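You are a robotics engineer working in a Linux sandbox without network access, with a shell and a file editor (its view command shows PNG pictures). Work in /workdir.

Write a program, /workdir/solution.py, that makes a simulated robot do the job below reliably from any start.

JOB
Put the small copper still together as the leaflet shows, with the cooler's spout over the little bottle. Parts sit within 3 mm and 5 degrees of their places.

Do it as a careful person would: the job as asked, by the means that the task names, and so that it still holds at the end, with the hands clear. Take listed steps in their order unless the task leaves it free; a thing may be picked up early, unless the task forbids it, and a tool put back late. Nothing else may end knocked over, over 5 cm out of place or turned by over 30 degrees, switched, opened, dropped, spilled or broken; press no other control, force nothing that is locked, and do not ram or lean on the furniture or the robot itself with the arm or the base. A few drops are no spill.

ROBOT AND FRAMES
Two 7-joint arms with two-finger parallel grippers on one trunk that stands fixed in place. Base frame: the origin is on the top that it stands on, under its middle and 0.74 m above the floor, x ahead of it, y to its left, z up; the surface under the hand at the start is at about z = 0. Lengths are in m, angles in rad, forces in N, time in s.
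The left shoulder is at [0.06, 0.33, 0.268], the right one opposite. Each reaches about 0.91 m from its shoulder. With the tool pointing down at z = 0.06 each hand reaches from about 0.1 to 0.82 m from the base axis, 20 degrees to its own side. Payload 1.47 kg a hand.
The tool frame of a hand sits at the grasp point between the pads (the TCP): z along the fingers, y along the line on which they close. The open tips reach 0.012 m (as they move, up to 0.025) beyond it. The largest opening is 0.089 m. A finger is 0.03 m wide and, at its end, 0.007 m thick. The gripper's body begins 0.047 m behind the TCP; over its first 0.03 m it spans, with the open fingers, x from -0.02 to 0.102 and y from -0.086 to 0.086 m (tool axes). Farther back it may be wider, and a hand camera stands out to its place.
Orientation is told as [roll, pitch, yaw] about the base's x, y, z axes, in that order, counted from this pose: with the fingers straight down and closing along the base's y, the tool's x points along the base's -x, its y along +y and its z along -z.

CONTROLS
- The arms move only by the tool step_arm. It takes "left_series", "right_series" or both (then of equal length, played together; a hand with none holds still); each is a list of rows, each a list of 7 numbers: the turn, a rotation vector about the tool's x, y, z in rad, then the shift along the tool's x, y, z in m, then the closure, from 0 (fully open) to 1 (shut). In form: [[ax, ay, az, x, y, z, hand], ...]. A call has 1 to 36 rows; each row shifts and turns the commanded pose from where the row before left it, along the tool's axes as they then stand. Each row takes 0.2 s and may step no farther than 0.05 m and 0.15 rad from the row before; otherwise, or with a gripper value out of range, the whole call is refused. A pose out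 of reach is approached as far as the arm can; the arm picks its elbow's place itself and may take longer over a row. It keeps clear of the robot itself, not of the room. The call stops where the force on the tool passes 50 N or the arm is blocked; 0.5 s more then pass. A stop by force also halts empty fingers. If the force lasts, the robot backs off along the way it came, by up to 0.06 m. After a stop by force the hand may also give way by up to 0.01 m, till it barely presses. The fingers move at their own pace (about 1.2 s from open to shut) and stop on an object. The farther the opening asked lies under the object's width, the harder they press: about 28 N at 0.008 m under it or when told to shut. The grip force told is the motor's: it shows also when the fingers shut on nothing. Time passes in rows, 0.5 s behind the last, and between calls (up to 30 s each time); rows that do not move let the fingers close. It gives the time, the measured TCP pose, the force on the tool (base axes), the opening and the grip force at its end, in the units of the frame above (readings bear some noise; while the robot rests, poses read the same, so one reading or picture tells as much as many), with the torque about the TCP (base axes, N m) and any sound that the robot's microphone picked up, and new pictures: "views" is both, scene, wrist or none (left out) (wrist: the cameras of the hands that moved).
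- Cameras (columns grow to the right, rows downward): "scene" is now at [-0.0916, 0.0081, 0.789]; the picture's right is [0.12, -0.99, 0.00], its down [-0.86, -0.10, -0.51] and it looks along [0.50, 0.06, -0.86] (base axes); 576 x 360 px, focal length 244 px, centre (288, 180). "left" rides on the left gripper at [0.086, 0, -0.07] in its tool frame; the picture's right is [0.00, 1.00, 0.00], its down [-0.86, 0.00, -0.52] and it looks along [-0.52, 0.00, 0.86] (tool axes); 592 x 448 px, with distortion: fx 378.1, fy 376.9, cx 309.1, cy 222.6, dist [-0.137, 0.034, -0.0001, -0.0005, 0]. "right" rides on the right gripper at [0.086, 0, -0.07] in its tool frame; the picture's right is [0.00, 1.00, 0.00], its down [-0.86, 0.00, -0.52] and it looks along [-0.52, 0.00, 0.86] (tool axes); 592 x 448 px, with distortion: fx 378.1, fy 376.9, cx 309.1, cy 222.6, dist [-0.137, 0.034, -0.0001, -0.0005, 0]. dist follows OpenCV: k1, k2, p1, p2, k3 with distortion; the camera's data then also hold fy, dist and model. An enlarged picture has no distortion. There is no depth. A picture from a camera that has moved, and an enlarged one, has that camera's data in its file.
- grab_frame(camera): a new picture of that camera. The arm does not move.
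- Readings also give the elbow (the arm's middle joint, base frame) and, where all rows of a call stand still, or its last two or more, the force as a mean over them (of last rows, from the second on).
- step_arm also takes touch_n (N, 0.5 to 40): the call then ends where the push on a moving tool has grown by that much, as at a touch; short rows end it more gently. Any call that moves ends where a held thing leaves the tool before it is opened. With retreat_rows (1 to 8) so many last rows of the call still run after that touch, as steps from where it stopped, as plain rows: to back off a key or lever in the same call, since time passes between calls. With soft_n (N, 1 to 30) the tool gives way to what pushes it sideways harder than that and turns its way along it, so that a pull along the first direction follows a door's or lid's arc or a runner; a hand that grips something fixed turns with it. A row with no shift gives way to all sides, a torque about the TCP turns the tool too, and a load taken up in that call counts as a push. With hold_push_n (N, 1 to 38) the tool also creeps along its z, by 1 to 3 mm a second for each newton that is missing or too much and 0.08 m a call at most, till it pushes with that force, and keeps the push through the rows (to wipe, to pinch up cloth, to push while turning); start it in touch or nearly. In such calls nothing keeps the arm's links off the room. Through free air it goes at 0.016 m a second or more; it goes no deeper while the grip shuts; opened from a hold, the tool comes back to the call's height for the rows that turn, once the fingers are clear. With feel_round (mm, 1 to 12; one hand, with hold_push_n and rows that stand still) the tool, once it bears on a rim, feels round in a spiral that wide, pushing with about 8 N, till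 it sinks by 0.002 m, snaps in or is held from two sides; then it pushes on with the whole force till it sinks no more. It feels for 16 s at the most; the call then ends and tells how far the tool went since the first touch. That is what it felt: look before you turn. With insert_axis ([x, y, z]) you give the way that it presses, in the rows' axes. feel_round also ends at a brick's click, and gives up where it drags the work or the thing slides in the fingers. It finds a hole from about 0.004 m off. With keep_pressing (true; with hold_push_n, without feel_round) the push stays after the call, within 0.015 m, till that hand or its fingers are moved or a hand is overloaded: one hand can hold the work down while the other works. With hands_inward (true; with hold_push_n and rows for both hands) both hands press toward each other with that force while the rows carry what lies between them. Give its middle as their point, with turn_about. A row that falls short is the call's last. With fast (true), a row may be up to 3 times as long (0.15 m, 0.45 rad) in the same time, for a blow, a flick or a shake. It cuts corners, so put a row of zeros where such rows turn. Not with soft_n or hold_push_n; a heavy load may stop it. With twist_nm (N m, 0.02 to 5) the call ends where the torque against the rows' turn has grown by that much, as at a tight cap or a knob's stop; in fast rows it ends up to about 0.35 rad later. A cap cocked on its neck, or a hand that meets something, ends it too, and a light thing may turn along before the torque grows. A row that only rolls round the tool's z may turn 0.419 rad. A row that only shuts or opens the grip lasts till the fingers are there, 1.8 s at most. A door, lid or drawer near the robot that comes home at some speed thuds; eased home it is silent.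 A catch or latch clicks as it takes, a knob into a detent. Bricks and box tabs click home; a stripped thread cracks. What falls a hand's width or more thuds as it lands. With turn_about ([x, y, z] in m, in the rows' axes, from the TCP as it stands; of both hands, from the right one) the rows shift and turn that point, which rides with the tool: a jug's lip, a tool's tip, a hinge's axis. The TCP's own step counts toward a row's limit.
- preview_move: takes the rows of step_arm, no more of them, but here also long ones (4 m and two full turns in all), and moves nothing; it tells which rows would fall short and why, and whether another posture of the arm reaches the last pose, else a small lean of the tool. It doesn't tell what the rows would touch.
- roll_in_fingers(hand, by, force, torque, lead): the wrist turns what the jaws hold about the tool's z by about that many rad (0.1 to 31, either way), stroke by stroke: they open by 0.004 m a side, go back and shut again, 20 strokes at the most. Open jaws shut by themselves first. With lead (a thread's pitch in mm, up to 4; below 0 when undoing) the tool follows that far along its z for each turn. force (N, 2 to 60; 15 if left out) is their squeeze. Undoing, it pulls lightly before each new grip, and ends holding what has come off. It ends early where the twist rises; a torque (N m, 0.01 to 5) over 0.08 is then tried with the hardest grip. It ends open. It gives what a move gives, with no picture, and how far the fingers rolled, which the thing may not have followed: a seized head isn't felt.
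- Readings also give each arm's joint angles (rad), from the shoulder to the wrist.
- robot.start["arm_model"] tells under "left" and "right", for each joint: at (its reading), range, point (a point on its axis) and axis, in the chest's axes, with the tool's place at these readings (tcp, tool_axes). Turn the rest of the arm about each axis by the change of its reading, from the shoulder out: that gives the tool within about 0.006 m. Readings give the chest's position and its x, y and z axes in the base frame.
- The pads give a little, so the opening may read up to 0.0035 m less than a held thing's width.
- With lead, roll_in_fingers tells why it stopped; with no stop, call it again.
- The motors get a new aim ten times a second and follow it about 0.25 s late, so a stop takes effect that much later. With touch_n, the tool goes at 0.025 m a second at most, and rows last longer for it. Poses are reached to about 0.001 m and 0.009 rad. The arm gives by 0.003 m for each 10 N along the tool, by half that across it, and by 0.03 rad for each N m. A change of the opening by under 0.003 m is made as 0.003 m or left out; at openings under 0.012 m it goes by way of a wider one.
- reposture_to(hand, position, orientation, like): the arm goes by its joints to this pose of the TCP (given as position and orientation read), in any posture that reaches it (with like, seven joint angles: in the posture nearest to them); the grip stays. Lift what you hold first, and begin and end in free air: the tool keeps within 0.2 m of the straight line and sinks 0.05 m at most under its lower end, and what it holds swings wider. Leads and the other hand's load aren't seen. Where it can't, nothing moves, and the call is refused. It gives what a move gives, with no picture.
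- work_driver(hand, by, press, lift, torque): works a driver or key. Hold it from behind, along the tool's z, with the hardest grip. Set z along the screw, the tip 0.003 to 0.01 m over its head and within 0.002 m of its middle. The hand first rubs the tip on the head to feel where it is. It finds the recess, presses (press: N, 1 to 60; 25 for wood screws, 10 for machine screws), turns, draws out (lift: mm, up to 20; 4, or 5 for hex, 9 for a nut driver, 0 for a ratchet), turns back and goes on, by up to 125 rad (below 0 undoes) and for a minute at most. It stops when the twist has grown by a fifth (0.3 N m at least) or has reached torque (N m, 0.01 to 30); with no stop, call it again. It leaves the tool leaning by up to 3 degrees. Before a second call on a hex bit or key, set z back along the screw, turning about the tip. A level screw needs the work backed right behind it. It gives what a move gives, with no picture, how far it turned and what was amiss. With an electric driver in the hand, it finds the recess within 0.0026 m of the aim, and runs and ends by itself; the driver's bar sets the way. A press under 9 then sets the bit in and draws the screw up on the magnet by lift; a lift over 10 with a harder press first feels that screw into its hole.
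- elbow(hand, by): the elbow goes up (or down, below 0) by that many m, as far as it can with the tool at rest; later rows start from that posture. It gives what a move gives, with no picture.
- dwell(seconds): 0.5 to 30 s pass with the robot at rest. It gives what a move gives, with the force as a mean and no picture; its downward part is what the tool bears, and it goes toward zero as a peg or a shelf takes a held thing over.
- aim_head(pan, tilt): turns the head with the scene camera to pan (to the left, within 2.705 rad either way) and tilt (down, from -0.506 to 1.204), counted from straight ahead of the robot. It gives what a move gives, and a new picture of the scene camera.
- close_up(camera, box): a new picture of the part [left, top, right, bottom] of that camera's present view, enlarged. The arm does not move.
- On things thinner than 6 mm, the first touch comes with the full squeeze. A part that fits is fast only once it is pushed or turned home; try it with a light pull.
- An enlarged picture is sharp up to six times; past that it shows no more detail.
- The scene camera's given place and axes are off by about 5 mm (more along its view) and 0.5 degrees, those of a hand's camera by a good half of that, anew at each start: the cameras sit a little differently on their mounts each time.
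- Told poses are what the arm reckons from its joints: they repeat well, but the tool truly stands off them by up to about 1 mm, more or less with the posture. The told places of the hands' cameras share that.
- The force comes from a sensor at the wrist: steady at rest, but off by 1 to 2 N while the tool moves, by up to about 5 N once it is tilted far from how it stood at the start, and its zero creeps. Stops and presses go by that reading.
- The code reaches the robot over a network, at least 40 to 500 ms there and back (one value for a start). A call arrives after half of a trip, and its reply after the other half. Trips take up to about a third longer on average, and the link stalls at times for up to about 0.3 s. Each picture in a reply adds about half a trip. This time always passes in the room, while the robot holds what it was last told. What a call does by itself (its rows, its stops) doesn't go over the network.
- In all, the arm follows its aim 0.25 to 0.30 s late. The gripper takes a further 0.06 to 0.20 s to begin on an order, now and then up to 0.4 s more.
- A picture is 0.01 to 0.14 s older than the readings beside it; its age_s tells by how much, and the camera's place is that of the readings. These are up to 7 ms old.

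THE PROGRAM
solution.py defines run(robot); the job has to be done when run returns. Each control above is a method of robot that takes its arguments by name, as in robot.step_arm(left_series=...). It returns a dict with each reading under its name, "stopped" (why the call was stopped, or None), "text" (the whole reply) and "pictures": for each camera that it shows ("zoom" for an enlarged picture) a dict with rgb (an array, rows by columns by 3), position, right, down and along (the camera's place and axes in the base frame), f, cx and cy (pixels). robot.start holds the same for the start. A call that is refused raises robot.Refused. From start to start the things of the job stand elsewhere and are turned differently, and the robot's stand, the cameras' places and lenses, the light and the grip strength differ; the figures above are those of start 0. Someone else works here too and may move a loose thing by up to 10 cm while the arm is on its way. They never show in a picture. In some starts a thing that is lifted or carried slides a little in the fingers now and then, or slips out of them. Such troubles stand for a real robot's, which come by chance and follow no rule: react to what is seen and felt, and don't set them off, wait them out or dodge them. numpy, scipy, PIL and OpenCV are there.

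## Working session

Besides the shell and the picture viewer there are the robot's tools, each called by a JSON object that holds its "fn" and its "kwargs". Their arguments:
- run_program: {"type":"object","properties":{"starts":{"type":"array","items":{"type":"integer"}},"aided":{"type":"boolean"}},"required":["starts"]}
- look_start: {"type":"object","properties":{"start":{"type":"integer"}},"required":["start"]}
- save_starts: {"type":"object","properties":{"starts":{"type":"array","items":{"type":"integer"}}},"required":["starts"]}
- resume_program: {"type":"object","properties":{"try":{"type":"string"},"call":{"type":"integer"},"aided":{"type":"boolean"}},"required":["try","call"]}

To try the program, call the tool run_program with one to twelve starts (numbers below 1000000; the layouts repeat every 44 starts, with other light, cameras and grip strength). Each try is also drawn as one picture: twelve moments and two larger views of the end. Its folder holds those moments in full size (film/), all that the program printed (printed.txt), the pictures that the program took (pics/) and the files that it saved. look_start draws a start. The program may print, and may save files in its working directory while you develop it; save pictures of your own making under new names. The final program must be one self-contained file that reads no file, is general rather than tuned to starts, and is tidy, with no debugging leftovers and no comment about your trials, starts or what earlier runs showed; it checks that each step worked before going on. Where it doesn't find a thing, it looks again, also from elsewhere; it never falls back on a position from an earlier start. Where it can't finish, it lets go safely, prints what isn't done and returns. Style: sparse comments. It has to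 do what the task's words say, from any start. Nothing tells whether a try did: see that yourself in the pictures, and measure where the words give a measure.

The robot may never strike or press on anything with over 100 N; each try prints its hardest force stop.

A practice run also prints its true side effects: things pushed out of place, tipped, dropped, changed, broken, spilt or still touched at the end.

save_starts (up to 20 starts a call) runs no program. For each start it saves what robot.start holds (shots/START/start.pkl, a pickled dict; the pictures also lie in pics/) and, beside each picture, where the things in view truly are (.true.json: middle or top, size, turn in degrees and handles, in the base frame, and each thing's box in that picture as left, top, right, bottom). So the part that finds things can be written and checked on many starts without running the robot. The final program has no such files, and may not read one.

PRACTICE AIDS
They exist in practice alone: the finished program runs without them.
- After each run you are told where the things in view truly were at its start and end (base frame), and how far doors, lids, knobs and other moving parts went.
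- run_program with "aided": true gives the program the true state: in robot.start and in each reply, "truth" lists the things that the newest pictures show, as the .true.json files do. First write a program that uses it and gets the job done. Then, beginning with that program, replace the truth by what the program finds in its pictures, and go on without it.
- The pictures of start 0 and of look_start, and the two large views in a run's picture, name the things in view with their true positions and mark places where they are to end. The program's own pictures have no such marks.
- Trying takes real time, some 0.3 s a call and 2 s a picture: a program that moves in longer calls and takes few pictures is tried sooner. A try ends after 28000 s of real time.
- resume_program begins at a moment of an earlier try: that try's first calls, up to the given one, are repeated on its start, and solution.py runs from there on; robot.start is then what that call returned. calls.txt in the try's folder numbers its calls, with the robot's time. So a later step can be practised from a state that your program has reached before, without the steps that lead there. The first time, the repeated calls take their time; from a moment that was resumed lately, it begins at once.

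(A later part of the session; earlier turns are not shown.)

```bash
cd /workdir; cat dev/build.sh; cat dev/tracing.py | head -150; bash dev/build.sh trace; python3 -c "import ast;ast.parse(open('solution.py').read())"; wc -l solution.py; df -h /workdir | tail -1; du -sh runs
```

```text
#!/bin/bash
# build.sh: dev/sol.py only; build.sh trace: also solution.py with instrumentation; build.sh final: plain solution.py
cd /workdir; cat src/*.py > dev/sol.py
[ "$1" = trace ] && cat dev/sol.py dev/tracing.py > solution.py
[ "$1" = final ] && cp dev/sol.py solution.py
true


# ================= dev instrumentation
import time as _time, pickle as _pickle, traceback as _tb
np.set_printoptions(precision=1, suppress=True, linewidth=200)
_NAMES={'spirit burner':BURNER,'fire drum':DRUM,'copper boiler':BOILER,'brass lavender column':COLUMN,'copper onion head':HEAD,'little bottle':BOTTLE,'copper cooler':COOLER,'swan neck pipe':PIPE}
class _S: log=None; t0=_time.time(); job=None; truth={}; views=[]; depth=0; calls=0
def _log(*a):
    print('%4.0f %3d'%(_time.time()-_S.t0,_S.calls),*a,file=_S.log,flush=True)
def _p(T): return '(%.1f %.1f %.1f) tilt %.1f to %.0f'%(*T[:3,3]*1e3,np.degrees(angle_between(T[:3,2],UP)),np.degrees(heading(T[:3,2])))
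def _t(T): return '(%.0f %.0f %.0f) lean %.0f to %.0f cam %.0f'%(*T[:3,3]*1e3,np.degrees(angle_between(T[:3,2],-UP)),np.degrees(heading(-T[:3,2])),np.degrees(heading(T[:3,0])))
def _d(a,b): return '%s mm %s deg'%((b[:3,3]-a[:3,3])*1e3,np.degrees(rotvec(b[:3,:3]@a[:3,:3].T)))
def _tr(part,pose):
    for n,p in _NAMES.items():
        if p is part and n in _S.truth:
            t=_S.truth[n]; return ' |err %s tilt %s yaw %s'%((apply(pose,part.shape.middle-[0.0021*(part is PIPE),0,0])-t['centre'])*1e3,t.get('tilt'),t.get('yaw'))
    return ''
def _wrap(cls,name):
    def deco(f):
        orig=getattr(cls,name); setattr(cls,name,lambda *a,**k:f(orig,*a,**k))
    return deco
@_wrap(Rig,'call')
def _(o,s,control,**k):
    r=o(s,control,**k); _S.calls+=1
    if r.get('truth'): _S.truth.update({t['name']:t for t in r['truth']} if isinstance(r['truth'],list) else r['truth'])
    if r.get('stopped'): _log('      STOP',control,r['stopped'][:130].replace('the force on the tool changed by as much as was asked','TOUCH').split('; the commanded')[0])
    for line in r['text'].split('\n'):
        if any(w in line.lower() for w in ('sound','thud','heard','fell short','falls short')): _log('      NOTE',line[:200])
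    return r
@_wrap(Rig,'allows')
def _(o,s,h,path):
    rows=s.rows(h,path[np.unique(np.linspace(0,len(path)-1,36).astype(int))])
    try: text=s.robot.preview_move(**{h+'_series':rows})['text']
    except s.robot.Refused as e: text='REFUSED '+str(e)
    r='every row is in reach' in text
    if not r:
        import re
        m=re.search(r'row (\d+)',text); at=path[np.unique(np.linspace(0,len(path)-1,36).astype(int))][min(int(m.group(1)),len(rows))-1] if m else path[-1]
        _log('    preview refused',h[0],'at',_t(at),'of',len(rows),re.sub(r'(\d+, )+','..',' '.join(text.split()))[:230])
    return r
@_wrap(Rig,'follow')
def _(o,s,h,path,**k):
    t=s.arms[h].follow(path,s.joints(h)); r=o(s,h,path,**k)
    if r and len(path)>5:
        a=s.arms[h]; e=np.array(s.state[h+'_elbow']); room=_S.job.planner.arm_gap(h,s.joints(h)[None],_S.job.world.things()[2:])
        miss=-1 if t is None else np.linalg.norm(apply(a.links(t[-1])[2],a.points[3])-e)
        if not 0<=miss<0.02 or room[0]<0.02: _log('    ELBOW miss %.0f room %.0f'%(miss*1e3,room[0]*1e3),e*1e3,s.joints(h))
    _log('    go',h[0],len(path),k or '',_t(path[-1]),'off',_d(path[-1],s.tool(h)),'F',s.force(h),'w%.1f'%(s.width(h)*1e3),'' if r else 'SHORT')
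    return r
@_wrap(Rig,'grip')
def _(o,s,h,w):
    o(s,h,w); _log('    grip',h[0],'%.0f ->%.1f'%(w*1e3,s.width(h)*1e3),'F',s.force(h))
@_wrap(Rig,'reposture')
def _(o,s,h,g):
    _log('    reposture' if apart(s.tool(h),g)[0]<0.03 else '    REPOSTURE',h,s.joints(h)); o(s,h,g)
@_wrap(Rig,'look')
def _(o,s,*a):
    v=o(s,*a); v.picture['n']=len(_S.views); w=_S.job.world
    _S.views.append(dict(cam=v.camera,board=w.board,pic=dict(v.picture,rgb=cv2.imencode('.png',v.picture['rgb'])[1]),s={k:x for k,x in s.state.items() if k not in('pictures','truth','text')},truth=dict(_S.truth),
                         poses={p.name:x for p,x in w.poses.items()},stand=w.stand,mount=dict(s.mount),fits=[],call=_S.calls))
    return v
@_wrap(World,'calibrate')
def _(o,s,views,mount):
    r=o(s,views,mount); _log('calibrate',r,len(views),_p(s.stand),_d(s.stand,s.board),*['%s %s'%(c,_d(np.eye(4),m)) for c,m in mount.items()]); return r
@_wrap(World,'search')
def _(o,s,parts,views,*a):
    _log('search',[p.name for p in parts],'views',[v.picture['n'] for v in views]); _S.depth+=1; o(s,parts,views,*a); _S.depth-=1
    for p in parts: _log('  found',p.name,*((_p(s.poses[p]),'score %.2f'%likeness(p,p.shape,s.poses[p][None],views,1)[0][0],_tr(p,s.poses[p])) if p in s.poses else ['NOT']))
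@_wrap(World,'match')
def _(o,s,part,view):
    r=o(s,part,view); _S.matches.append('%s %.2f'%(part.name[:4],r)); return r
@_wrap(World,'refine')
def _(o,s,part,views,slack):
    b=s.poses[part]; r=o(s,part,views,slack)
    if not _S.depth:
        n=views[0].picture['n']
        for v in views: _S.views[v.picture['n']]['fits'].append(('refine',part.name,b,s.poses[part],r))
        _log('  refine #%d'%n,part.name,'sup',*['%.2f'%x for x in r],_p(s.poses[part]),'moved',_d(b,s.poses[part]),_tr(part,s.poses[part]))
    return r
@_wrap(World,'gauge')
def _(o,s,part,tool,grasp,views):
    g,r=o(s,part,tool,grasp,views); n=views[0].picture['n']; a,b=tool@inverse(grasp),tool@inverse(g)
    for v in views: _S.views[v.picture['n']]['fits'].append(('gauge',part.name,a,b,r))
    _log('  gauge #%d'%n,part.name,'sup %.2f'%r,'in tool',_d(inverse(grasp),inverse(g)),_tr(part,b)); return g,r
@_wrap(World,'sight_seat')
def _(o,s,part,view,*a):
    r=o(s,part,view,*a); _log('  seat',_d(s.seat(part),r)); return r
@_wrap(Planner,'plan')
def _(o,s,part):
    t=_time.time(); r=o(s,part); tr=r and r[0]
    _log('PLAN',part.name,'%.0fs'%(_time.time()-t),tr and '%s w%.0f c%.1f pick %s place %s%s'%(tr.hand[0],tr.width*1e3,tr.cost,_t(s.world.poses[tr.part]@tr.grasp),_t(tr.goal@tr.grasp),'' if apart(tr.goal,s.world.seat(part))[0]<1e-3 else ' STAGING '+tr.part.name)); return r
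@_wrap(World,'stand_is_there')
def _(o,s,v):
    r=o(s,v)
    p,sup=fit_pose(STAND,s.stand,[v],[2*MM,2*MM,0,0,0,0.01],[6*MM,3*MM],s.in_front(None)[1:]); _S.matches.append('STAND%s %.2f %.1f'%('' if r else ' MOVED',sup[0],apart(p,s.stand)[0]*1e3)); return r
@_wrap(Job,'inspect')
def _(o,s):
    _log('INSPECT'); o(s); _log('MISFITS',*['%.2f'%s.world.misfit(p) for p in PARTS])
@_wrap(Job,'travel')
def _(o,s,h,*a):
    r=o(s,h,*a)
    if not r: _log('  TRAVEL FAILED',h,_t(a[0][0]),s.rig.joints(h))
    return r
@_wrap(Job,'take_stock')
def _(o,s):
    _S.matches=[]; o(s); _log('stock',*_S.matches,'| undone',len(s.undone()))
@_wrap(Job,'lower')
def _(o,s,h,place,*a):
    r=o(s,h,place,*a); _log('  lower %.1f'%(r*1e3),_d(place,s.rig.tool(h)),'F',s.rig.force(h)); return r
@_wrap(Job,'put')
def _(o,s,tr):
    r=o(s,tr); p=tr.part
    _log('PUT',p.name,r,'misfit %.2f'%s.world.misfit(p),_d(s.world.seat(p),s.world.poses[p]) if p in s.world.poses else 'lost'); return r
@_wrap(Job,'__init__')
def _(o,s,robot):
    o(s,robot); _S.job=s
_run=run
def run(robot):
    _S.log=open('log.txt','w'); _S.t0=_time.time(); _S.views=[]; _S.calls=0; _S.truth={}
    try: _run(robot)
    except BaseException: _log(_tb.format_exc()); print('CRASH',_tb.format_exc()[-400:])
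    finally: _pickle.dump(_S.views,open('views.pkl','wb')); _log('end t',_S.job.rig.state['t'])
2034 solution.py
/dev/vda        252G  4.4G   77G   6% /
2.8G	runs
```

{"fn": "run_program", "kwargs": {"starts": [23,13,26,27,28,29,30,31], "aided": true}}

```text
start 23: the program ran to its end; ended at 558 s after 298 calls; force stops 0; side effects: none; picture: runs/022_start23/film.png
truly, at the start (base frame, m): spirit burner middle [0.21, 0.267, 0.034], turned 34.0 degrees; fire drum middle [0.205, 0.375, 0.04], turned 119.0 degrees; copper boiler middle [0.363, 0.27, 0.054], turned 156.0 degrees; brass lavender column middle [0.428, 0.373, 0.038], turned 174.0 degrees; copper onion head middle [0.255, -0.105, 0.049], turned -90.0 degrees; little bottle middle [0.172, -0.185, 0.03], turned -111.0 degrees; copper cooler middle [0.263, -0.25, 0.06], turned -90.0 degrees; swan neck pipe middle [0.39, -0.185, 0.061], turned -90.0 degrees; still leaflet middle [0.566, -0.246, 0.133], turned -92.0 degrees; still stand middle [0.305, 0.065, 0.072], turned -90.0 degrees; still board middle [0.315, 0.065, 0.032], turned -90.0 degrees
truly, at the end (base frame, m): spirit burner middle [0.311, 0.125, 0.04], turned 8.0 degrees; fire drum middle [0.31, 0.124, 0.052], turned 117.0 degrees; copper boiler middle [0.311, 0.123, 0.112], turned 141.0 degrees; brass lavender column middle [0.311, 0.124, 0.168], turned 171.0 degrees; copper onion head middle [0.311, 0.124, 0.219], turned -92.0 degrees; little bottle middle [0.27, -0.004, 0.054], turned -113.0 degrees; copper cooler middle [0.31, -0.005, 0.17], turned -90.0 degrees; swan neck pipe middle [0.319, 0.06, 0.251], turned -83.0 degrees
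truly, parts that move: fruit cabinet fifth third drawer slides from 0 (shut) to 296 (open) mm: 0 at the start, 0 to 0 on the way, 0 at the end; egg timer dial turns from 0 (shut) to 300 (open) degrees: 0 at the start, 0 to 0 on the way, 0 at the end
The still is assembled.

start 13: the program ran to its end; ended at 655 s after 313 calls; force stops 0; side effects: none; picture: runs/022_start13/film.png
truly, at the start (base frame, m): spirit burner middle [0.278, 0.301, 0.034], turned -99.0 degrees; fire drum middle [0.224, 0.381, 0.035], turned -122.0 degrees; copper boiler middle [0.399, 0.308, 0.054], turned -107.0 degrees; brass lavender column middle [0.476, 0.417, 0.038], turned -27.0 degrees; copper onion head middle [0.241, -0.004, 0.049], turned 101.0 degrees; little bottle middle [0.219, -0.112, 0.03], turned -25.0 degrees; copper cooler middle [0.313, -0.2, 0.06], turned -90.0 degrees; swan neck pipe middle [0.44, -0.135, 0.061], turned -90.0 degrees; still leaflet middle [0.624, -0.184, 0.133], turned -87.0 degrees; still stand middle [0.355, 0.115, 0.072], turned -90.0 degrees; still board middle [0.365, 0.115, 0.032], turned -90.0 degrees
truly, at the end (base frame, m): spirit burner middle [0.359, 0.174, 0.04], turned -67.0 degrees; fire drum middle [0.36, 0.175, 0.052], turned -88.0 degrees; copper boiler middle [0.36, 0.176, 0.112], turned -105.0 degrees; brass lavender column middle [0.36, 0.175, 0.168], turned -23.0 degrees; copper onion head middle [0.359, 0.175, 0.219], turned 98.0 degrees; little bottle middle [0.319, 0.045, 0.054], turned -32.0 degrees; copper cooler middle [0.36, 0.046, 0.17], turned -90.0 degrees; swan neck pipe middle [0.368, 0.11, 0.251], turned -83.0 degrees
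truly, parts that move: fruit cabinet fifth third drawer slides from 0 (shut) to 296 (open) mm: 0 at the start, 0 to 0 on the way, 0 at the end; egg timer dial turns from 0 (shut) to 300 (open) degrees: 0 at the start, 0 to 0 on the way, 0 at the end
The still is assembled.

start 26: the program ran to its end; ended at 609 s after 309 calls; force stops 0; side effects: none; picture: runs/022_start26/film.png
truly, at the start (base frame, m): spirit burner middle [0.246, -0.001, 0.034], turned 109.0 degrees; fire drum middle [0.292, 0.303, 0.04], turned 151.0 degrees; copper boiler middle [0.348, 0.176, 0.054], turned -161.0 degrees; brass lavender column middle [0.245, 0.074, 0.038], turned -6.0 degrees; copper onion head middle [0.156, -0.211, 0.028], turned 92.0 degrees; little bottle middle [0.271, -0.281, 0.042], turned 105.0 degrees; copper cooler middle [0.313, -0.35, 0.06], turned -90.0 degrees; swan neck pipe middle [0.44, -0.285, 0.061], turned -90.0 degrees; still leaflet middle [0.618, -0.303, 0.133], turned -91.0 degrees; still stand middle [0.355, -0.035, 0.072], turned -90.0 degrees; still board middle [0.365, -0.035, 0.032], turned -90.0 degrees
truly, at the end (base frame, m): fire drum middle [0.36, 0.025, 0.052], turned -180.0 degrees; copper boiler middle [0.361, 0.025, 0.112], turned -163.0 degrees; brass lavender column middle [0.361, 0.025, 0.168], turned 0.0 degrees; copper onion head middle [0.362, 0.025, 0.219], turned 143.0 degrees; little bottle middle [0.32, -0.106, 0.054], turned 158.0 degrees; copper cooler middle [0.36, -0.105, 0.17], turned -90.0 degrees; swan neck pipe middle [0.371, -0.04, 0.251], turned -83.0 degrees
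The still is assembled.

start 27: the program ran to its end; ended at 1180 s after 561 calls; force stops 0; side effects: none; picture: runs/022_start27/film.png
truly, at the start (base frame, m): spirit burner middle [0.469, 0.206, 0.034], turned -149.0 degrees; fire drum middle [0.241, 0.438, 0.04], turned -93.0 degrees; copper boiler middle [0.474, 0.3, 0.054], turned 91.0 degrees; brass lavender column middle [0.275, 0.287, 0.038], turned -47.0 degrees; copper onion head middle [0.155, -0.019, 0.024], turned -58.0 degrees; little bottle middle [0.242, -0.092, 0.042], turned -72.0 degrees; copper cooler middle [0.305, -0.221, 0.06], turned -67.0 degrees; swan neck pipe middle [0.44, -0.135, 0.061], turned -90.0 degrees; still stand middle [0.355, 0.115, 0.072], turned -90.0 degrees; still board middle [0.365, 0.115, 0.032], turned -90.0 degrees; still leaflet middle [0.632, -0.156, 0.133], turned -89.0 degrees
truly, at the end (base frame, m): spirit burner middle [0.36, 0.176, 0.04], turned -147.0 degrees; fire drum middle [0.361, 0.175, 0.052], turned -89.0 degrees; copper boiler middle [0.361, 0.175, 0.112], turned 90.0 degrees; brass lavender column middle [0.361, 0.175, 0.168], turned -7.0 degrees; copper onion head middle [0.361, 0.175, 0.219], turned 66.0 degrees; little bottle middle [0.319, 0.045, 0.054], turned -71.0 degrees; copper cooler middle [0.36, 0.046, 0.17], turned -90.0 degrees; swan neck pipe middle [0.369, 0.11, 0.251], turned -83.0 degrees
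truly, parts that move: fruit cabinet fifth third drawer slides from 0 (shut) to 296 (open) mm: 0 at the start, 0 to 0 on the way, 0 at the end; egg timer dial turns from 0 (shut) to 300 (open) degrees: 0 at the start, 0 to 0 on the way, 0 at the end
Stopped: the bottle won't go into place. Not in place: bottle.

start 28: the program ran to its end; ended at 657 s after 327 calls; force stops 0; side effects: none; picture: runs/022_start28/film.png
truly, at the start (base frame, m): spirit burner middle [0.25, 0.156, 0.034], turned -31.0 degrees; fire drum middle [0.261, 0.454, 0.04], turned 85.0 degrees; copper boiler middle [0.42, 0.305, 0.054], turned -90.0 degrees; brass lavender column middle [0.445, 0.444, 0.038], turned 60.0 degrees; copper onion head middle [0.147, 0.054, 0.024], turned -31.0 degrees; little bottle middle [0.194, -0.149, 0.03], turned -62.0 degrees; copper cooler middle [0.313, -0.2, 0.06], turned -90.0 degrees; swan neck pipe middle [0.44, -0.135, 0.061], turned -90.0 degrees; still leaflet middle [0.623, -0.126, 0.133], turned -92.0 degrees; still stand middle [0.355, 0.115, 0.072], turned -90.0 degrees; still board middle [0.365, 0.115, 0.032], turned -90.0 degrees
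truly, at the end (base frame, m): fire drum middle [0.36, 0.176, 0.052], turned 87.0 degrees; copper boiler middle [0.361, 0.175, 0.112], turned -86.0 degrees; brass lavender column middle [0.36, 0.174, 0.168], turned 61.0 degrees; copper onion head middle [0.36, 0.174, 0.219], turned -167.0 degrees; little bottle middle [0.318, 0.044, 0.054], turned -56.0 degrees; copper cooler middle [0.361, 0.046, 0.17], turned -90.0 degrees; swan neck pipe middle [0.369, 0.11, 0.251], turned -83.0 degrees
truly, parts that move: fruit cabinet fifth third drawer slides from 0 (shut) to 296 (open) mm: 0 at the start, 0 to 0 on the way, 0 at the end
The still is assembled.

start 29: the program ran to its end; ended at 458 s after 244 calls; force stops 0; side effects: none; picture: runs/022_start29/film.png
truly, at the start (base frame, m): spirit burner middle [0.254, 0.079, 0.034], turned 159.0 degrees; fire drum middle [0.262, 0.301, 0.04], turned -109.0 degrees; copper boiler middle [0.489, 0.172, 0.054], turned 119.0 degrees; brass lavender column middle [0.275, 0.19, 0.038], turned 45.0 degrees; copper onion head middle [0.273, -0.216, 0.049], turned 12.0 degrees; little bottle middle [0.278, -0.287, 0.042], turned -58.0 degrees; copper cooler middle [0.313, -0.35, 0.06], turned -90.0 degrees; swan neck pipe middle [0.44, -0.285, 0.061], turned -90.0 degrees; still stand middle [0.355, -0.035, 0.072], turned -90.0 degrees; still board middle [0.365, -0.035, 0.032], turned -90.0 degrees
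truly, at the end (base frame, m): spirit burner middle [0.36, 0.026, 0.04], turned 158.0 degrees; fire drum middle [0.361, 0.026, 0.052], turned -111.0 degrees; copper boiler middle [0.361, 0.025, 0.112], turned 123.0 degrees; brass lavender column middle [0.361, 0.025, 0.168], turned 39.0 degrees; copper onion head middle [0.361, 0.025, 0.219], turned 18.0 degrees; little bottle middle [0.319, -0.105, 0.054], turned 0.0 degrees; copper cooler middle [0.36, -0.105, 0.17], turned -90.0 degrees; swan neck pipe middle [0.369, -0.04, 0.251], turned -83.0 degrees
truly, parts that move: fruit cabinet fifth third drawer slides from 0 (shut) to 296 (open) mm: 0 at the start, 0 to 0 on the way, 0 at the end
The still is assembled.

start 30: the program ran to its end; ended at 544 s after 242 calls; force stops 0; side effects: none; picture: runs/022_start30/film.png
truly, at the start (base frame, m): spirit burner middle [0.257, -0.036, 0.034], turned -116.0 degrees; fire drum middle [0.225, 0.307, 0.036], turned -125.0 degrees; copper boiler middle [0.417, 0.304, 0.054], turned -108.0 degrees; brass lavender column middle [0.475, 0.083, 0.038], turned -107.0 degrees; copper onion head middle [0.305, -0.155, 0.049], turned -90.0 degrees; little bottle middle [0.268, -0.232, 0.042], turned -90.0 degrees; copper cooler middle [0.313, -0.3, 0.06], turned -90.0 degrees; swan neck pipe middle [0.44, -0.235, 0.061], turned -90.0 degrees; still stand middle [0.355, 0.015, 0.072], turned -90.0 degrees; still board middle [0.365, 0.015, 0.032], turned -90.0 degrees; still leaflet middle [0.632, -0.296, 0.133], turned -91.0 degrees
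truly, at the end (base frame, m): spirit burner middle [0.36, 0.074, 0.04], turned -114.0 degrees; fire drum middle [0.36, 0.076, 0.052], turned 93.0 degrees; copper boiler middle [0.361, 0.076, 0.112], turned -102.0 degrees; brass lavender column middle [0.361, 0.076, 0.168], turned -105.0 degrees; copper onion head middle [0.36, 0.075, 0.219], turned -93.0 degrees; little bottle middle [0.319, -0.056, 0.054], turned -38.0 degrees; copper cooler middle [0.36, -0.055, 0.17], turned -91.0 degrees; swan neck pipe middle [0.369, 0.009, 0.251], turned -83.0 degrees
truly, parts that move: fruit cabinet fifth third drawer slides from 0 (shut) to 296 (open) mm: 0 at the start, 0 to 0 on the way, 0 at the end
The still is assembled.

start 31: the program ran to its end; ended at 849 s after 450 calls; force stops 0; side effects: none; picture: runs/022_start31/film.png
truly, at the start (base frame, m): spirit burner middle [0.383, 0.309, 0.034], turned -159.0 degrees; fire drum middle [0.216, 0.269, 0.034], turned 86.0 degrees; copper boiler middle [0.485, 0.278, 0.054], turned -120.0 degrees; brass lavender column middle [0.471, 0.066, 0.038], turned -69.0 degrees; copper onion head middle [0.251, -0.151, 0.049], turned -75.0 degrees; little bottle middle [0.197, -0.225, 0.014], turned -92.0 degrees; copper cooler middle [0.313, -0.3, 0.06], turned -90.0 degrees; swan neck pipe middle [0.44, -0.235, 0.061], turned -90.0 degrees; still leaflet middle [0.614, -0.3, 0.133], turned -92.0 degrees; still stand middle [0.355, 0.015, 0.072], turned -90.0 degrees; still board middle [0.365, 0.015, 0.032], turned -90.0 degrees
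truly, at the end (base frame, m): spirit burner middle [0.36, 0.075, 0.04], turned -163.0 degrees; fire drum middle [0.36, 0.074, 0.052], turned -57.0 degrees; copper boiler middle [0.36, 0.075, 0.112], turned -123.0 degrees; brass lavender column middle [0.36, 0.074, 0.168], turned -65.0 degrees; copper onion head middle [0.359, 0.074, 0.219], turned -75.0 degrees; little bottle middle [0.319, -0.056, 0.054], turned -140.0 degrees; copper cooler middle [0.36, -0.054, 0.17], turned -91.0 degrees; swan neck pipe middle [0.368, 0.01, 0.251], turned -82.0 degrees
truly, parts that move: fruit cabinet fifth third drawer slides from 0 (shut) to 296 (open) mm: 0 at the start, 0 to 0 on the way, 0 at the end; egg timer dial turns from 0 (shut) to 300 (open) degrees: 0 at the start, 0 to 0 on the way, 0 at the end
The still is assembled.
```

```bash
cd /workdir; grep -vE "^ *[0-9]+ +[0-9]+     (go|grip|repost)" runs/022_start27/log.txt | grep -v TOUCH | cut -c1-230 | awk '/PLAN bottle/{f=1} f' | head -120
```

```text
 665 126 PLAN bottle 11s l w16 c1.5 pick (243 -92 85) lean 0 to -71 cam -179 place (320 46 97) lean 0 to -180 cam -180
 677 129   refine #39 bottle sup 0.52 0.44 (242.4 -91.3 12.0) tilt 0.0 to -169 moved [-0.4  0.2  0. ] mm [ 0. -0.  0.] deg  |err [0.4 0.7 0. ] tilt 0 yaw -72.0
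 705 137   gauge #40 bottle sup 0.70 in tool [1.3 0.7 0. ] mm [-0.2  0.  -0. ] deg  |err [-0.1  1.5  0.8] tilt 0 yaw -73.0
 705 137   seat [-1.   0.1  0. ] mm [0. 0. 0.] deg
 721 140   lower 0.4 [ 0.2 -0.2  0.4] mm [-0.3  0.3  0.3] deg F [ 0.6 -0.5  0.1]
 745 145   refine #42 bottle sup 0.61 0.59 (319.4 45.3 24.0) tilt 0.0 to 10 moved [ 0.9 -0.2 -0.4] mm [ 0.3 -0.3  0. ] deg  |err [0.4 1.3 0. ] tilt 0 yaw -73.0
 745 145 PUT bottle True misfit 0.23 [-0.3 -0.6  0. ] mm [-0.   0.  15.3] deg
 747 146 stock STAND 0.58 0.8 pipe 0.86 cool 0.92 bott 1.15 head 0.68 | undone 2
 758 146 PLAN cooler 11s l w54 c1.5 pick (320 -209 71) lean 15 to 114 cam -66 place (378 51 181) lean 15 to 90 cam -90
 772 149   refine #45 cooler sup 0.46 0.43 (322.9 -213.2 12.0) tilt 0.0 to 101 moved [ 0.9 -0.  -0. ] mm [ 0.  -0.  -0.3] deg  |err [3.1 1.2 0.1] tilt 0 yaw -67.0
 802 157   gauge #46 cooler sup 0.58 in tool [ 0.8  0.5 -1.4] mm [ 0.  -0.   0.5] deg  |err [1.4 1.1 0.8] tilt 0 yaw -91.0
 802 157   seat [-0.5  0.4  0. ] mm [0. 0. 0.] deg
 816 160   lower 1.0 [-0.   0.6  1. ] mm [-0.1  0.1  0.4] deg F [ 0.4 -0.1 -2.5]
 838 166   refine #48 cooler sup 0.51 0.57 (376.5 47.2 122.0) tilt 0.0 to 77 moved [-0.8  0.3 -1. ] mm [ 0.1 -0.1 -0.8] deg  |err [0.3 1.3 0.1] tilt 0 yaw -90.0
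 838 166 PUT cooler True misfit 0.63 [-1.4  1.2  0. ] mm [-0.   0.  -0.4] deg
 841 167 stock STAND 0.61 0.9 pipe 0.85 cool 0.79 bott 1.14 head 0.65 | undone 1
 848 167 PLAN pipe 7s l w18 c1.7 pick (438 -131 112) lean 21 to 134 cam -94 place (366 114 302) lean 21 to 142 cam -86
 860 170   refine #51 pipe sup 0.57 0.66 (439.8 -134.6 102.1) tilt 90.0 to 90 moved [-0.9 -0.8  1.6] mm [-0.  -0.3  0. ] deg  |err [0.  0.4 1.6] tilt 0 yaw -90.0
 889 178   gauge #52 pipe sup 0.52 in tool [-0.7  0.5  1.3] mm [-0.8  0.7  0. ] deg  |err [0.3 1.3 1.1] tilt 1 yaw -83.0
 889 178   seat [0.1 0.4 0. ] mm [ 0.   0.  -0.6] deg
 906 181   lower 0.2 [0.7 0.3 0.2] mm [-0.3  0.3 -0.1] deg F [ 0.5 -0.1  0.2]
 935 186   refine #54 pipe sup 0.52 0.44 (369.4 112.1 290.3) tilt 90.0 to 97 moved [-0.5  0.4 -0.2] mm [ 0.3 -0.3 -0.3] deg  |err [ 0.4  2.1 -0.2] tilt 0 yaw -83.0
 935 186 PUT pipe True misfit 0.36 [0.2 1.  0. ] mm [ 0. -0. -1.] deg
 938 187 stock STAND 0.62 1.0 pipe 0.92 cool 0.78 bott 1.16 head 0.74 | undone 0
 938 187 INSPECT
1007 194   refine #57 boiler sup 0.50 0.53 0.40 (362.1 176.2 70.0) tilt 0.0 to 96 moved [0.1 0.1 0. ] mm [-0.  0.  0.] deg  |err [ 1.1  1.2 -0.2] tilt 0 yaw 90.0
1008 194   refine #57 column sup 0.23 0.29 0.15 (362.1 176.3 142.0) tilt 0.0 to -147 moved [0.9 0.2 0. ] mm [-0.  0. -0.] deg  |err [1.1 1.3 0. ] tilt 0 yaw -7.0
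1008 194   refine #57 head sup 0.44 0.51 0.18 (361.9 176.7 182.3) tilt 0.0 to -149 moved [-0.5 -0.3  0. ] mm [0. 0. 0.] deg  |err [0.9 1.7 0.3] tilt 0 yaw 66.0
1008 194   refine #57 bottle sup 0.44 0.00 0.59 (315.8 44.5 24.0) tilt 0.0 to -40 moved [-3.6 -0.8  0. ] mm [0. 0. 0.] deg  |err [-3.2  0.5  0. ] tilt 0 yaw -73.0
1009 194   refine #57 cooler sup 0.57 0.49 0.44 (376.5 47.0 122.0) tilt 0.0 to 4 moved [-0.  -0.2 -0. ] mm [-0.   0.   0.7] deg  |err [0.3 0.9 0.1] tilt 0 yaw -90.0
1010 194   refine #57 pipe sup 0.45 0.48 0.46 (368.8 112.1 290.3) tilt 90.0 to 96 moved [-0.6  0.   0. ] mm [ 0.   0.  -0.8] deg  |err [-0.2  2.1 -0.2] tilt 0 yaw -83.0
1010 194 MISFITS 0.56 0.49 0.57 0.54 0.54 1.39 0.54 0.38
1025 194 PLAN bottle 15s r w16 c2.7 pick (303 44 95) lean 30 to -180 cam -180 place (307 46 95) lean 30 to -180 cam -180
1041 197   refine #60 bottle sup 0.73 0.56 (316.5 44.0 24.0) tilt 0.0 to -65 moved [ 0.6 -0.5  0. ] mm [0. 0. 0.] deg  |err [-2.5 -0.   0. ] tilt 0 yaw -73.0
1072 205   gauge #61 bottle sup 0.70 in tool [-1.1  0.1 -0.3] mm [-0.6 -0.7  0.3] deg  |err [-2.1 -0.3 -0.2] tilt 1 yaw -73.0
1072 205   seat [-2.9 -1.6  0. ] mm [0. 0. 0.] deg
1092 208   lower -0.1 [ 0.2  0.1 -0.1] mm [-0.1 -0.2  0.4] deg F [ 0.7 -0.4  1.1]
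1119 213   refine #63 bottle sup 0.73 0.31 (316.6 44.9 24.0) tilt 0.0 to 43 moved [-0.7  0.4  0.1] mm [0.1 0.2 0. ] deg  |err [-2.4 -0.1  0. ] tilt 0 yaw -72.0
1119 213 PUT bottle False misfit 1.09 [-3.1 -1.   0. ] mm [-0.  -0.  15.4] deg
1121 214 stock STAND 0.60 0.9 pipe 0.95 cool 0.76 bott 1.05 head 0.68 | undone 1
1121 214 INSPECT
1178 221   refine #66 boiler sup 0.48 0.55 0.36 (362.4 176.3 70.0) tilt 0.0 to -16 moved [0.3 0.1 0. ] mm [-0.  0.  0.] deg  |err [ 1.4  1.3 -0.2] tilt 0 yaw 90.0
1178 221   refine #66 column sup 0.25 0.25 0.16 (361.0 176.3 142.0) tilt 0.0 to -119 moved [-1.1  0.   0. ] mm [0. 0. 0.] deg  |err [0.  1.3 0. ] tilt 0 yaw -7.0
1179 221   refine #66 head sup 0.46 0.49 0.13 (362.4 176.8 182.3) tilt 0.0 to 13 moved [0.4 0.1 0. ] mm [-0. -0.  0.] deg  |err [1.4 1.8 0.3] tilt 0 yaw 66.0
1179 221   refine #66 bottle sup 0.42 0.00 0.58 (315.0 45.3 24.0) tilt 0.0 to -24 moved [-1.6  0.4  0. ] mm [0. 0. 0.] deg  |err [-4.   0.3  0. ] tilt 0 yaw -72.0
1180 221   refine #66 cooler sup 0.56 0.44 0.43 (376.5 46.8 122.0) tilt 0.0 to 33 moved [-0.  -0.2  0. ] mm [-0.   0.  -0.1] deg  |err [0.2 0.7 0.1] tilt 0 yaw -90.0
1180 221   refine #66 pipe sup 0.44 0.45 0.45 (369.0 112.2 290.3) tilt 90.0 to 96 moved [0.2 0.  0. ] mm [ 0.   0.  -0.3] deg  |err [-0.   2.2 -0.2] tilt 0 yaw -83.0
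1180 221 MISFITS 0.56 0.49 0.66 0.21 0.68 1.60 0.54 0.43
1194 221 PLAN bottle 14s l w16 c3.2 pick (306 36 95) lean 30 to -135 cam -135 place (311 37 95) lean 30 to -135 cam -135
1211 224   refine #69 bottle sup 0.73 0.65 (318.5 45.6 24.0) tilt 0.0 to -178 moved [3.5 0.3 0. ] mm [-0. -0. -0.] deg  |err [-0.5  0.6  0. ] tilt 0 yaw -72.0
1239 232   gauge #70 bottle sup 0.68 in tool [ 0.7  1.1 -0.7] mm [-0.2 -0.2  0.1] deg  |err [-0.3  0.8  0.1] tilt 0 yaw -72.0
1239 232   seat [-1.7 -1.   0. ] mm [0. 0. 0.] deg
1255 235   lower -0.4 [ 0.5  0.8 -0.4] mm [0.3 0.1 0.4] deg F [ 0.3 -0.4  0.5]
1281 240   refine #72 bottle sup 0.71 0.60 (319.3 46.8 24.0) tilt 0.0 to 34 moved [1.  0.6 0.3] mm [-0.3 -0.1  0. ] deg  |err [0.3 0.8 0. ] tilt 0 yaw -72.0
1281 240 PUT bottle True misfit 0.30 [-0.4  0.8  0. ] mm [-0.   0.  15.4] deg
1283 241 stock STAND 0.62 0.9 pipe 0.93 cool 0.76 bott 1.13 head 0.76 | undone 0
1283 241 INSPECT
1337 248   refine #75 boiler sup 0.51 0.54 0.39 (362.1 176.3 70.0) tilt 0.0 to -53 moved [-0.3 -0.   0. ] mm [0. 0. 0.] deg  |err [ 1.1  1.3 -0.2] tilt 0 yaw 90.0
1337 248   refine #75 column sup 0.24 0.32 0.13 (362.0 176.3 142.0) tilt 0.0 to -104 moved [1. 0. 0.] mm [0. 0. 0.] deg  |err [1.  1.3 0. ] tilt 0 yaw -7.0
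1338 248   refine #75 head sup 0.45 0.50 0.19 (361.8 176.7 182.3) tilt 0.0 to -38 moved [-0.6 -0.1  0. ] mm [ 0. -0.  0.] deg  |err [0.8 1.7 0.3] tilt 0 yaw 66.0
1338 248   refine #75 bottle sup 0.44 0.00 0.57 (316.1 46.2 24.0) tilt 0.0 to -28 moved [-3.2 -0.5  0. ] mm [0. 0. 0.] deg  |err [-2.9  0.2  0. ] tilt 0 yaw -72.0
1340 248   refine #75 cooler sup 0.56 0.49 0.44 (376.5 46.8 122.0) tilt 0.0 to -28 moved [0.1 0.  0. ] mm [0.  0.  0.1] deg  |err [0.3 0.7 0.1] tilt 0 yaw -90.0
1341 248   refine #75 pipe sup 0.45 0.48 0.49 (368.8 112.2 290.3) tilt 90.0 to 96 moved [-0.2  0.   0. ] mm [ 0.  -0.   0.3] deg  |err [-0.2  2.2 -0.2] tilt 0 yaw -83.0
1341 248 MISFITS 0.56 0.49 0.57 0.53 0.49 1.20 0.51 0.41
1357 248 PLAN bottle 16s r w16 c2.7 pick (304 46 95) lean 30 to -180 cam -180 place (307 46 95) lean 30 to -180 cam -180
1370 251   refine #78 bottle sup 0.74 0.53 (316.7 45.4 24.0) tilt 0.0 to 169 moved [ 0.6 -0.8  0. ] mm [-0.  0. -0.] deg  |err [-2.3 -0.6  0. ] tilt 0 yaw -72.0
1394 259   gauge #79 bottle sup 0.70 in tool [-0.8 -0.   0. ] mm [-0.5 -0.8  0.3] deg  |err [-2.1 -0.3 -0.4] tilt 0 yaw -72.0
1394 259   seat [-3.  -1.4  0. ] mm [0. 0. 0.] deg
1408 262   lower 0.3 [0.9 0.1 0.3] mm [-0.2  0.2 -0.1] deg F [ 0.3 -0.4  1. ]
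1434 268   refine #81 bottle sup 0.74 0.18 (316.9 44.6 24.0) tilt 0.0 to 136 moved [-0.4  0.1 -0.2] mm [ 0.2 -0.2 -0. ] deg  |err [-2.1 -0.4  0. ] tilt 0 yaw -72.0
1434 268 PUT bottle False misfit 1.05 [-2.8 -1.4  0. ] mm [-0.  -0.  14.9] deg
1436 269 stock STAND 0.61 0.9 pipe 0.93 cool 0.75 bott 1.05 head 0.65 | undone 1
1436 269 INSPECT
1479 276   refine #84 boiler sup 0.49 0.55 0.39 (362.1 176.2 70.0) tilt 0.0 to -72 moved [ 0.  -0.1  0. ] mm [0. 0. 0.] deg  |err [ 1.1  1.2 -0.2] tilt 0 yaw 90.0
1480 276   refine #84 column sup 0.25 0.28 0.20 (361.5 176.2 142.0) tilt 0.0 to -134 moved [-0.5 -0.2  0. ] mm [-0.  0.  0.] deg  |err [0.5 1.2 0. ] tilt 0 yaw -7.0
1481 276   refine #84 head sup 0.46 0.50 0.21 (361.9 176.7 182.3) tilt 0.0 to 8 moved [0.1 0.  0. ] mm [-0. -0.  0.] deg  |err [0.9 1.7 0.3] tilt 0 yaw 66.0
1481 276   refine #84 bottle sup 0.46 0.00 0.58 (316.5 45.3 24.0) tilt 0.0 to -157 moved [-0.4  0.8  0. ] mm [ 0. -0.  0.] deg  |err [-2.5  0.3  0. ] tilt 0 yaw -72.0
1483 276   refine #84 cooler sup 0.56 0.49 0.44 (376.5 46.9 122.0) tilt 0.0 to 151 moved [-0.   0.1  0. ] mm [-0.   0.   0.1] deg  |err [0.3 0.8 0.1] tilt 0 yaw -90.0
1484 276   refine #84 pipe sup 0.45 0.51 0.51 (368.8 112.1 290.3) tilt 90.0 to 96 moved [ 0.  -0.1  0. ] mm [ 0. -0.  0.] deg  |err [-0.2  2.1 -0.2] tilt 0 yaw -83.0
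1484 276 MISFITS 0.56 0.49 0.57 0.35 0.53 1.10 0.52 0.39
1500 276 PLAN bottle 17s l w16 c3.2 pick (308 36 95) lean 30 to -135 cam -135 place (311 37 95) lean 30 to -135 cam -135
1512 279   refine #87 bottle sup 0.72 0.64 (318.7 45.4 24.0) tilt 0.0 to -123 moved [2.2 0.1 0. ] mm [0. 0. 0.] deg  |err [-0.3  0.4  0. ] tilt 0 yaw -72.0
1534 287   gauge #88 bottle sup 0.68 in tool [ 1.4  1.2 -0.6] mm [-0.2 -0.   0.1] deg  |err [-1.4  0.4 -0.2] tilt 0 yaw -72.0
1534 287   seat [-1.8 -1.2  0. ] mm [0. 0. 0.] deg
1547 290   lower 0.0 [ 0.2 -0.5  0. ] mm [0.1 0.1 0.3] deg F [ 0.8 -0.1  0.2]
1562 295   refine #90 bottle sup 0.67 0.60 (319.6 45.3 24.0) tilt 0.0 to -53 moved [ 1.7  0.9 -0. ] mm [-0.1 -0.1  0. ] deg  |err [0.6 1.3 0. ] tilt 0 yaw -72.0
1562 295 PUT bottle True misfit 0.23 [-0.1 -0.7  0. ] mm [ 0.  -0.  15.3] deg
1563 296 stock STAND 0.62 0.9 pipe 0.92 cool 0.75 bott 1.17 head 0.77 | undone 0
1563 296 INSPECT
1595 303   refine #93 boiler sup 0.49 0.56 0.39 (362.3 176.3 70.0) tilt 0.0 to -126 moved [0.1 0.1 0. ] mm [-0.  0.  0.] deg  |err [ 1.3  1.3 -0.2] tilt 0 yaw 90.0
1595 303   refine #93 column sup 0.25 0.27 0.16 (362.1 176.4 142.0) tilt 0.0 to -78 moved [0.6 0.2 0. ] mm [-0.  0. -0.] deg  |err [1.1 1.4 0. ] tilt 0 yaw -7.0
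1596 303   refine #93 head sup 0.42 0.49 0.18 (362.1 176.7 182.3) tilt 0.0 to -23 moved [ 0.2 -0.   0. ] mm [-0. -0.  0.] deg  |err [1.1 1.7 0.3] tilt 0 yaw 66.0
1596 303   refine #93 bottle sup 0.44 0.00 0.58 (315.7 44.8 24.0) tilt 0.0 to -71 moved [-3.9 -0.4  0. ] mm [ 0. -0.  0.] deg  |err [-3.3  0.8  0. ] tilt 0 yaw -72.0
1597 303   refine #93 cooler sup 0.56 0.47 0.45 (376.4 46.8 122.0) tilt 0.0 to -150 moved [-0.1 -0.1 -0. ] mm [0. 0. 0.] deg  |err [0.2 0.7 0.1] tilt 0 yaw -90.0
1597 303   refine #93 pipe sup 0.45 0.50 0.46 (368.9 112.1 290.3) tilt 90.0 to 96 moved [ 0.2 -0.   0. ] mm [ 0.   0.  -0.2] deg  |err [-0.1  2.1 -0.2] tilt 0 yaw -83.0
1597 303 MISFITS 0.56 0.49 0.62 0.56 0.60 1.39 0.53 0.38
1608 303 PLAN bottle 11s r w16 c2.7 pick (303 45 95) lean 30 to -180 cam -180 place (307 46 95) lean 30 to -180 cam -180
1616 306   refine #96 bottle sup 0.73 0.54 (316.7 44.2 24.0) tilt 0.0 to -12 moved [ 1.  -0.7  0. ] mm [ 0. -0. -0.] deg  |err [-2.3  0.2  0. ] tilt 0 yaw -72.0
1632 314   gauge #97 bottle sup 0.71 in tool [-1.   0.   0.7] mm [-0.4 -0.8  0.3] deg  |err [-2.6 -0.8 -0.4] tilt 0 yaw -72.0
1632 314   seat [-3.  -1.6  0. ] mm [0. 0. 0.] deg
1643 317   lower -0.2 [ 0.3 -0.2 -0.2] mm [-0.   0.1  0.3] deg F [-0.1 -0.4  0.8]
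1661 322   refine #99 bottle sup 0.74 0.27 (316.8 44.6 24.0) tilt 0.0 to -28 moved [-0.2  0.4  0.2] mm [ 0.  -0.1 -0. ] deg  |err [-2.2 -0.4  0. ] tilt 0 yaw -72.0
1661 322 PUT bottle False misfit 1.09 [-2.9 -1.4  0. ] mm [-0.  -0.  15.3] deg
1663 323 stock STAND 0.61 0.9 pipe 0.92 cool 0.75 bott 1.06 head 0.68 | undone 1
1663 323 INSPECT
1698 330   refine #102 boiler sup 0.49 0.55 0.38 (362.2 176.3 70.0) tilt 0.0 to -14 moved [-0.1  0.   0. ] mm [-0.  0.  0.] deg  |err [ 1.2  1.3 -0.2] tilt 0 yaw 90.0
1698 330   refine #102 column sup 0.25 0.31 0.15 (361.9 176.2 142.0) tilt 0.0 to -84 moved [-0.2 -0.2  0. ] mm [0. 0. 0.] deg  |err [0.9 1.2 0. ] tilt 0 yaw -7.0
1699 330   refine #102 head sup 0.44 0.51 0.18 (361.9 176.7 182.3) tilt 0.0 to -56 moved [-0.2 -0.   0. ] mm [0. 0. 0.] deg  |err [0.9 1.7 0.3] tilt 0 yaw 66.0
1699 330   refine #102 bottle sup 0.44 0.00 0.58 (315.6 45.2 24.0) tilt 0.0 to -59 moved [-1.1  0.6  0. ] mm [0. 0. 0.] deg  |err [-3.4  0.2  0. ] tilt 0 yaw -72.0
1700 330   refine #102 cooler sup 0.56 0.51 0.42 (376.6 47.0 122.0) tilt 0.0 to -120 moved [0.1 0.1 0. ] mm [0.  0.  0.1] deg  |err [0.3 0.8 0.1] tilt 0 yaw -90.0
1701 330   refine #102 pipe sup 0.45 0.50 0.49 (368.8 112.2 290.3) tilt 90.0 to 96 moved [-0.1  0.1  0. ] mm [ 0.  -0.   0.1] deg  |err [-0.2  2.2 -0.2] tilt 0 yaw -83.0
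1701 330 MISFITS 0.56 0.49 0.58 0.50 0.52 1.39 0.52 0.41
1713 330 PLAN bottle 12s l w16 c3.2 pick (307 36 95) lean 30 to -135 cam -135 place (311 37 95) lean 30 to -135 cam -135
1723 333   refine #105 bottle sup 0.73 0.64 (318.5 45.3 24.0) tilt 0.0 to 129 moved [2.9 0.  0. ] mm [-0. -0.  0.] deg  |err [-0.5  0.3  0. ] tilt 0 yaw -72.0
1743 341   gauge #106 bottle sup 0.68 in tool [-0.1  0.5 -0.2] mm [ 0.2 -0.5 -0.1] deg  |err [-0.6 -0.1  0.3] tilt 0 yaw -71.0
1743 341   seat [-1.4 -1.1  0. ] mm [0. 0. 0.] deg
1754 344   lower 0.1 [-0.   0.3  0.1] mm [ 0.3 -0.3  0.1] deg F [ 0.7 -0.6  0.4]
1774 350   refine #108 bottle sup 0.71 0.59 (318.8 46.2 24.0) tilt 0.0 to -30 moved [ 0.2  0.6 -0.1] mm [-0.3  0.3 -0. ] deg  |err [-0.2  1.2  0. ] tilt 0 yaw -71.0
1774 350 PUT bottle True misfit 0.31 [-0.9  0.2  0. ] mm [ 0.   0.  15.1] deg
1776 351 stock STAND 0.62 1.0 pipe 0.92 cool 0.74 bott 1.12 head 0.64 | undone 0
```

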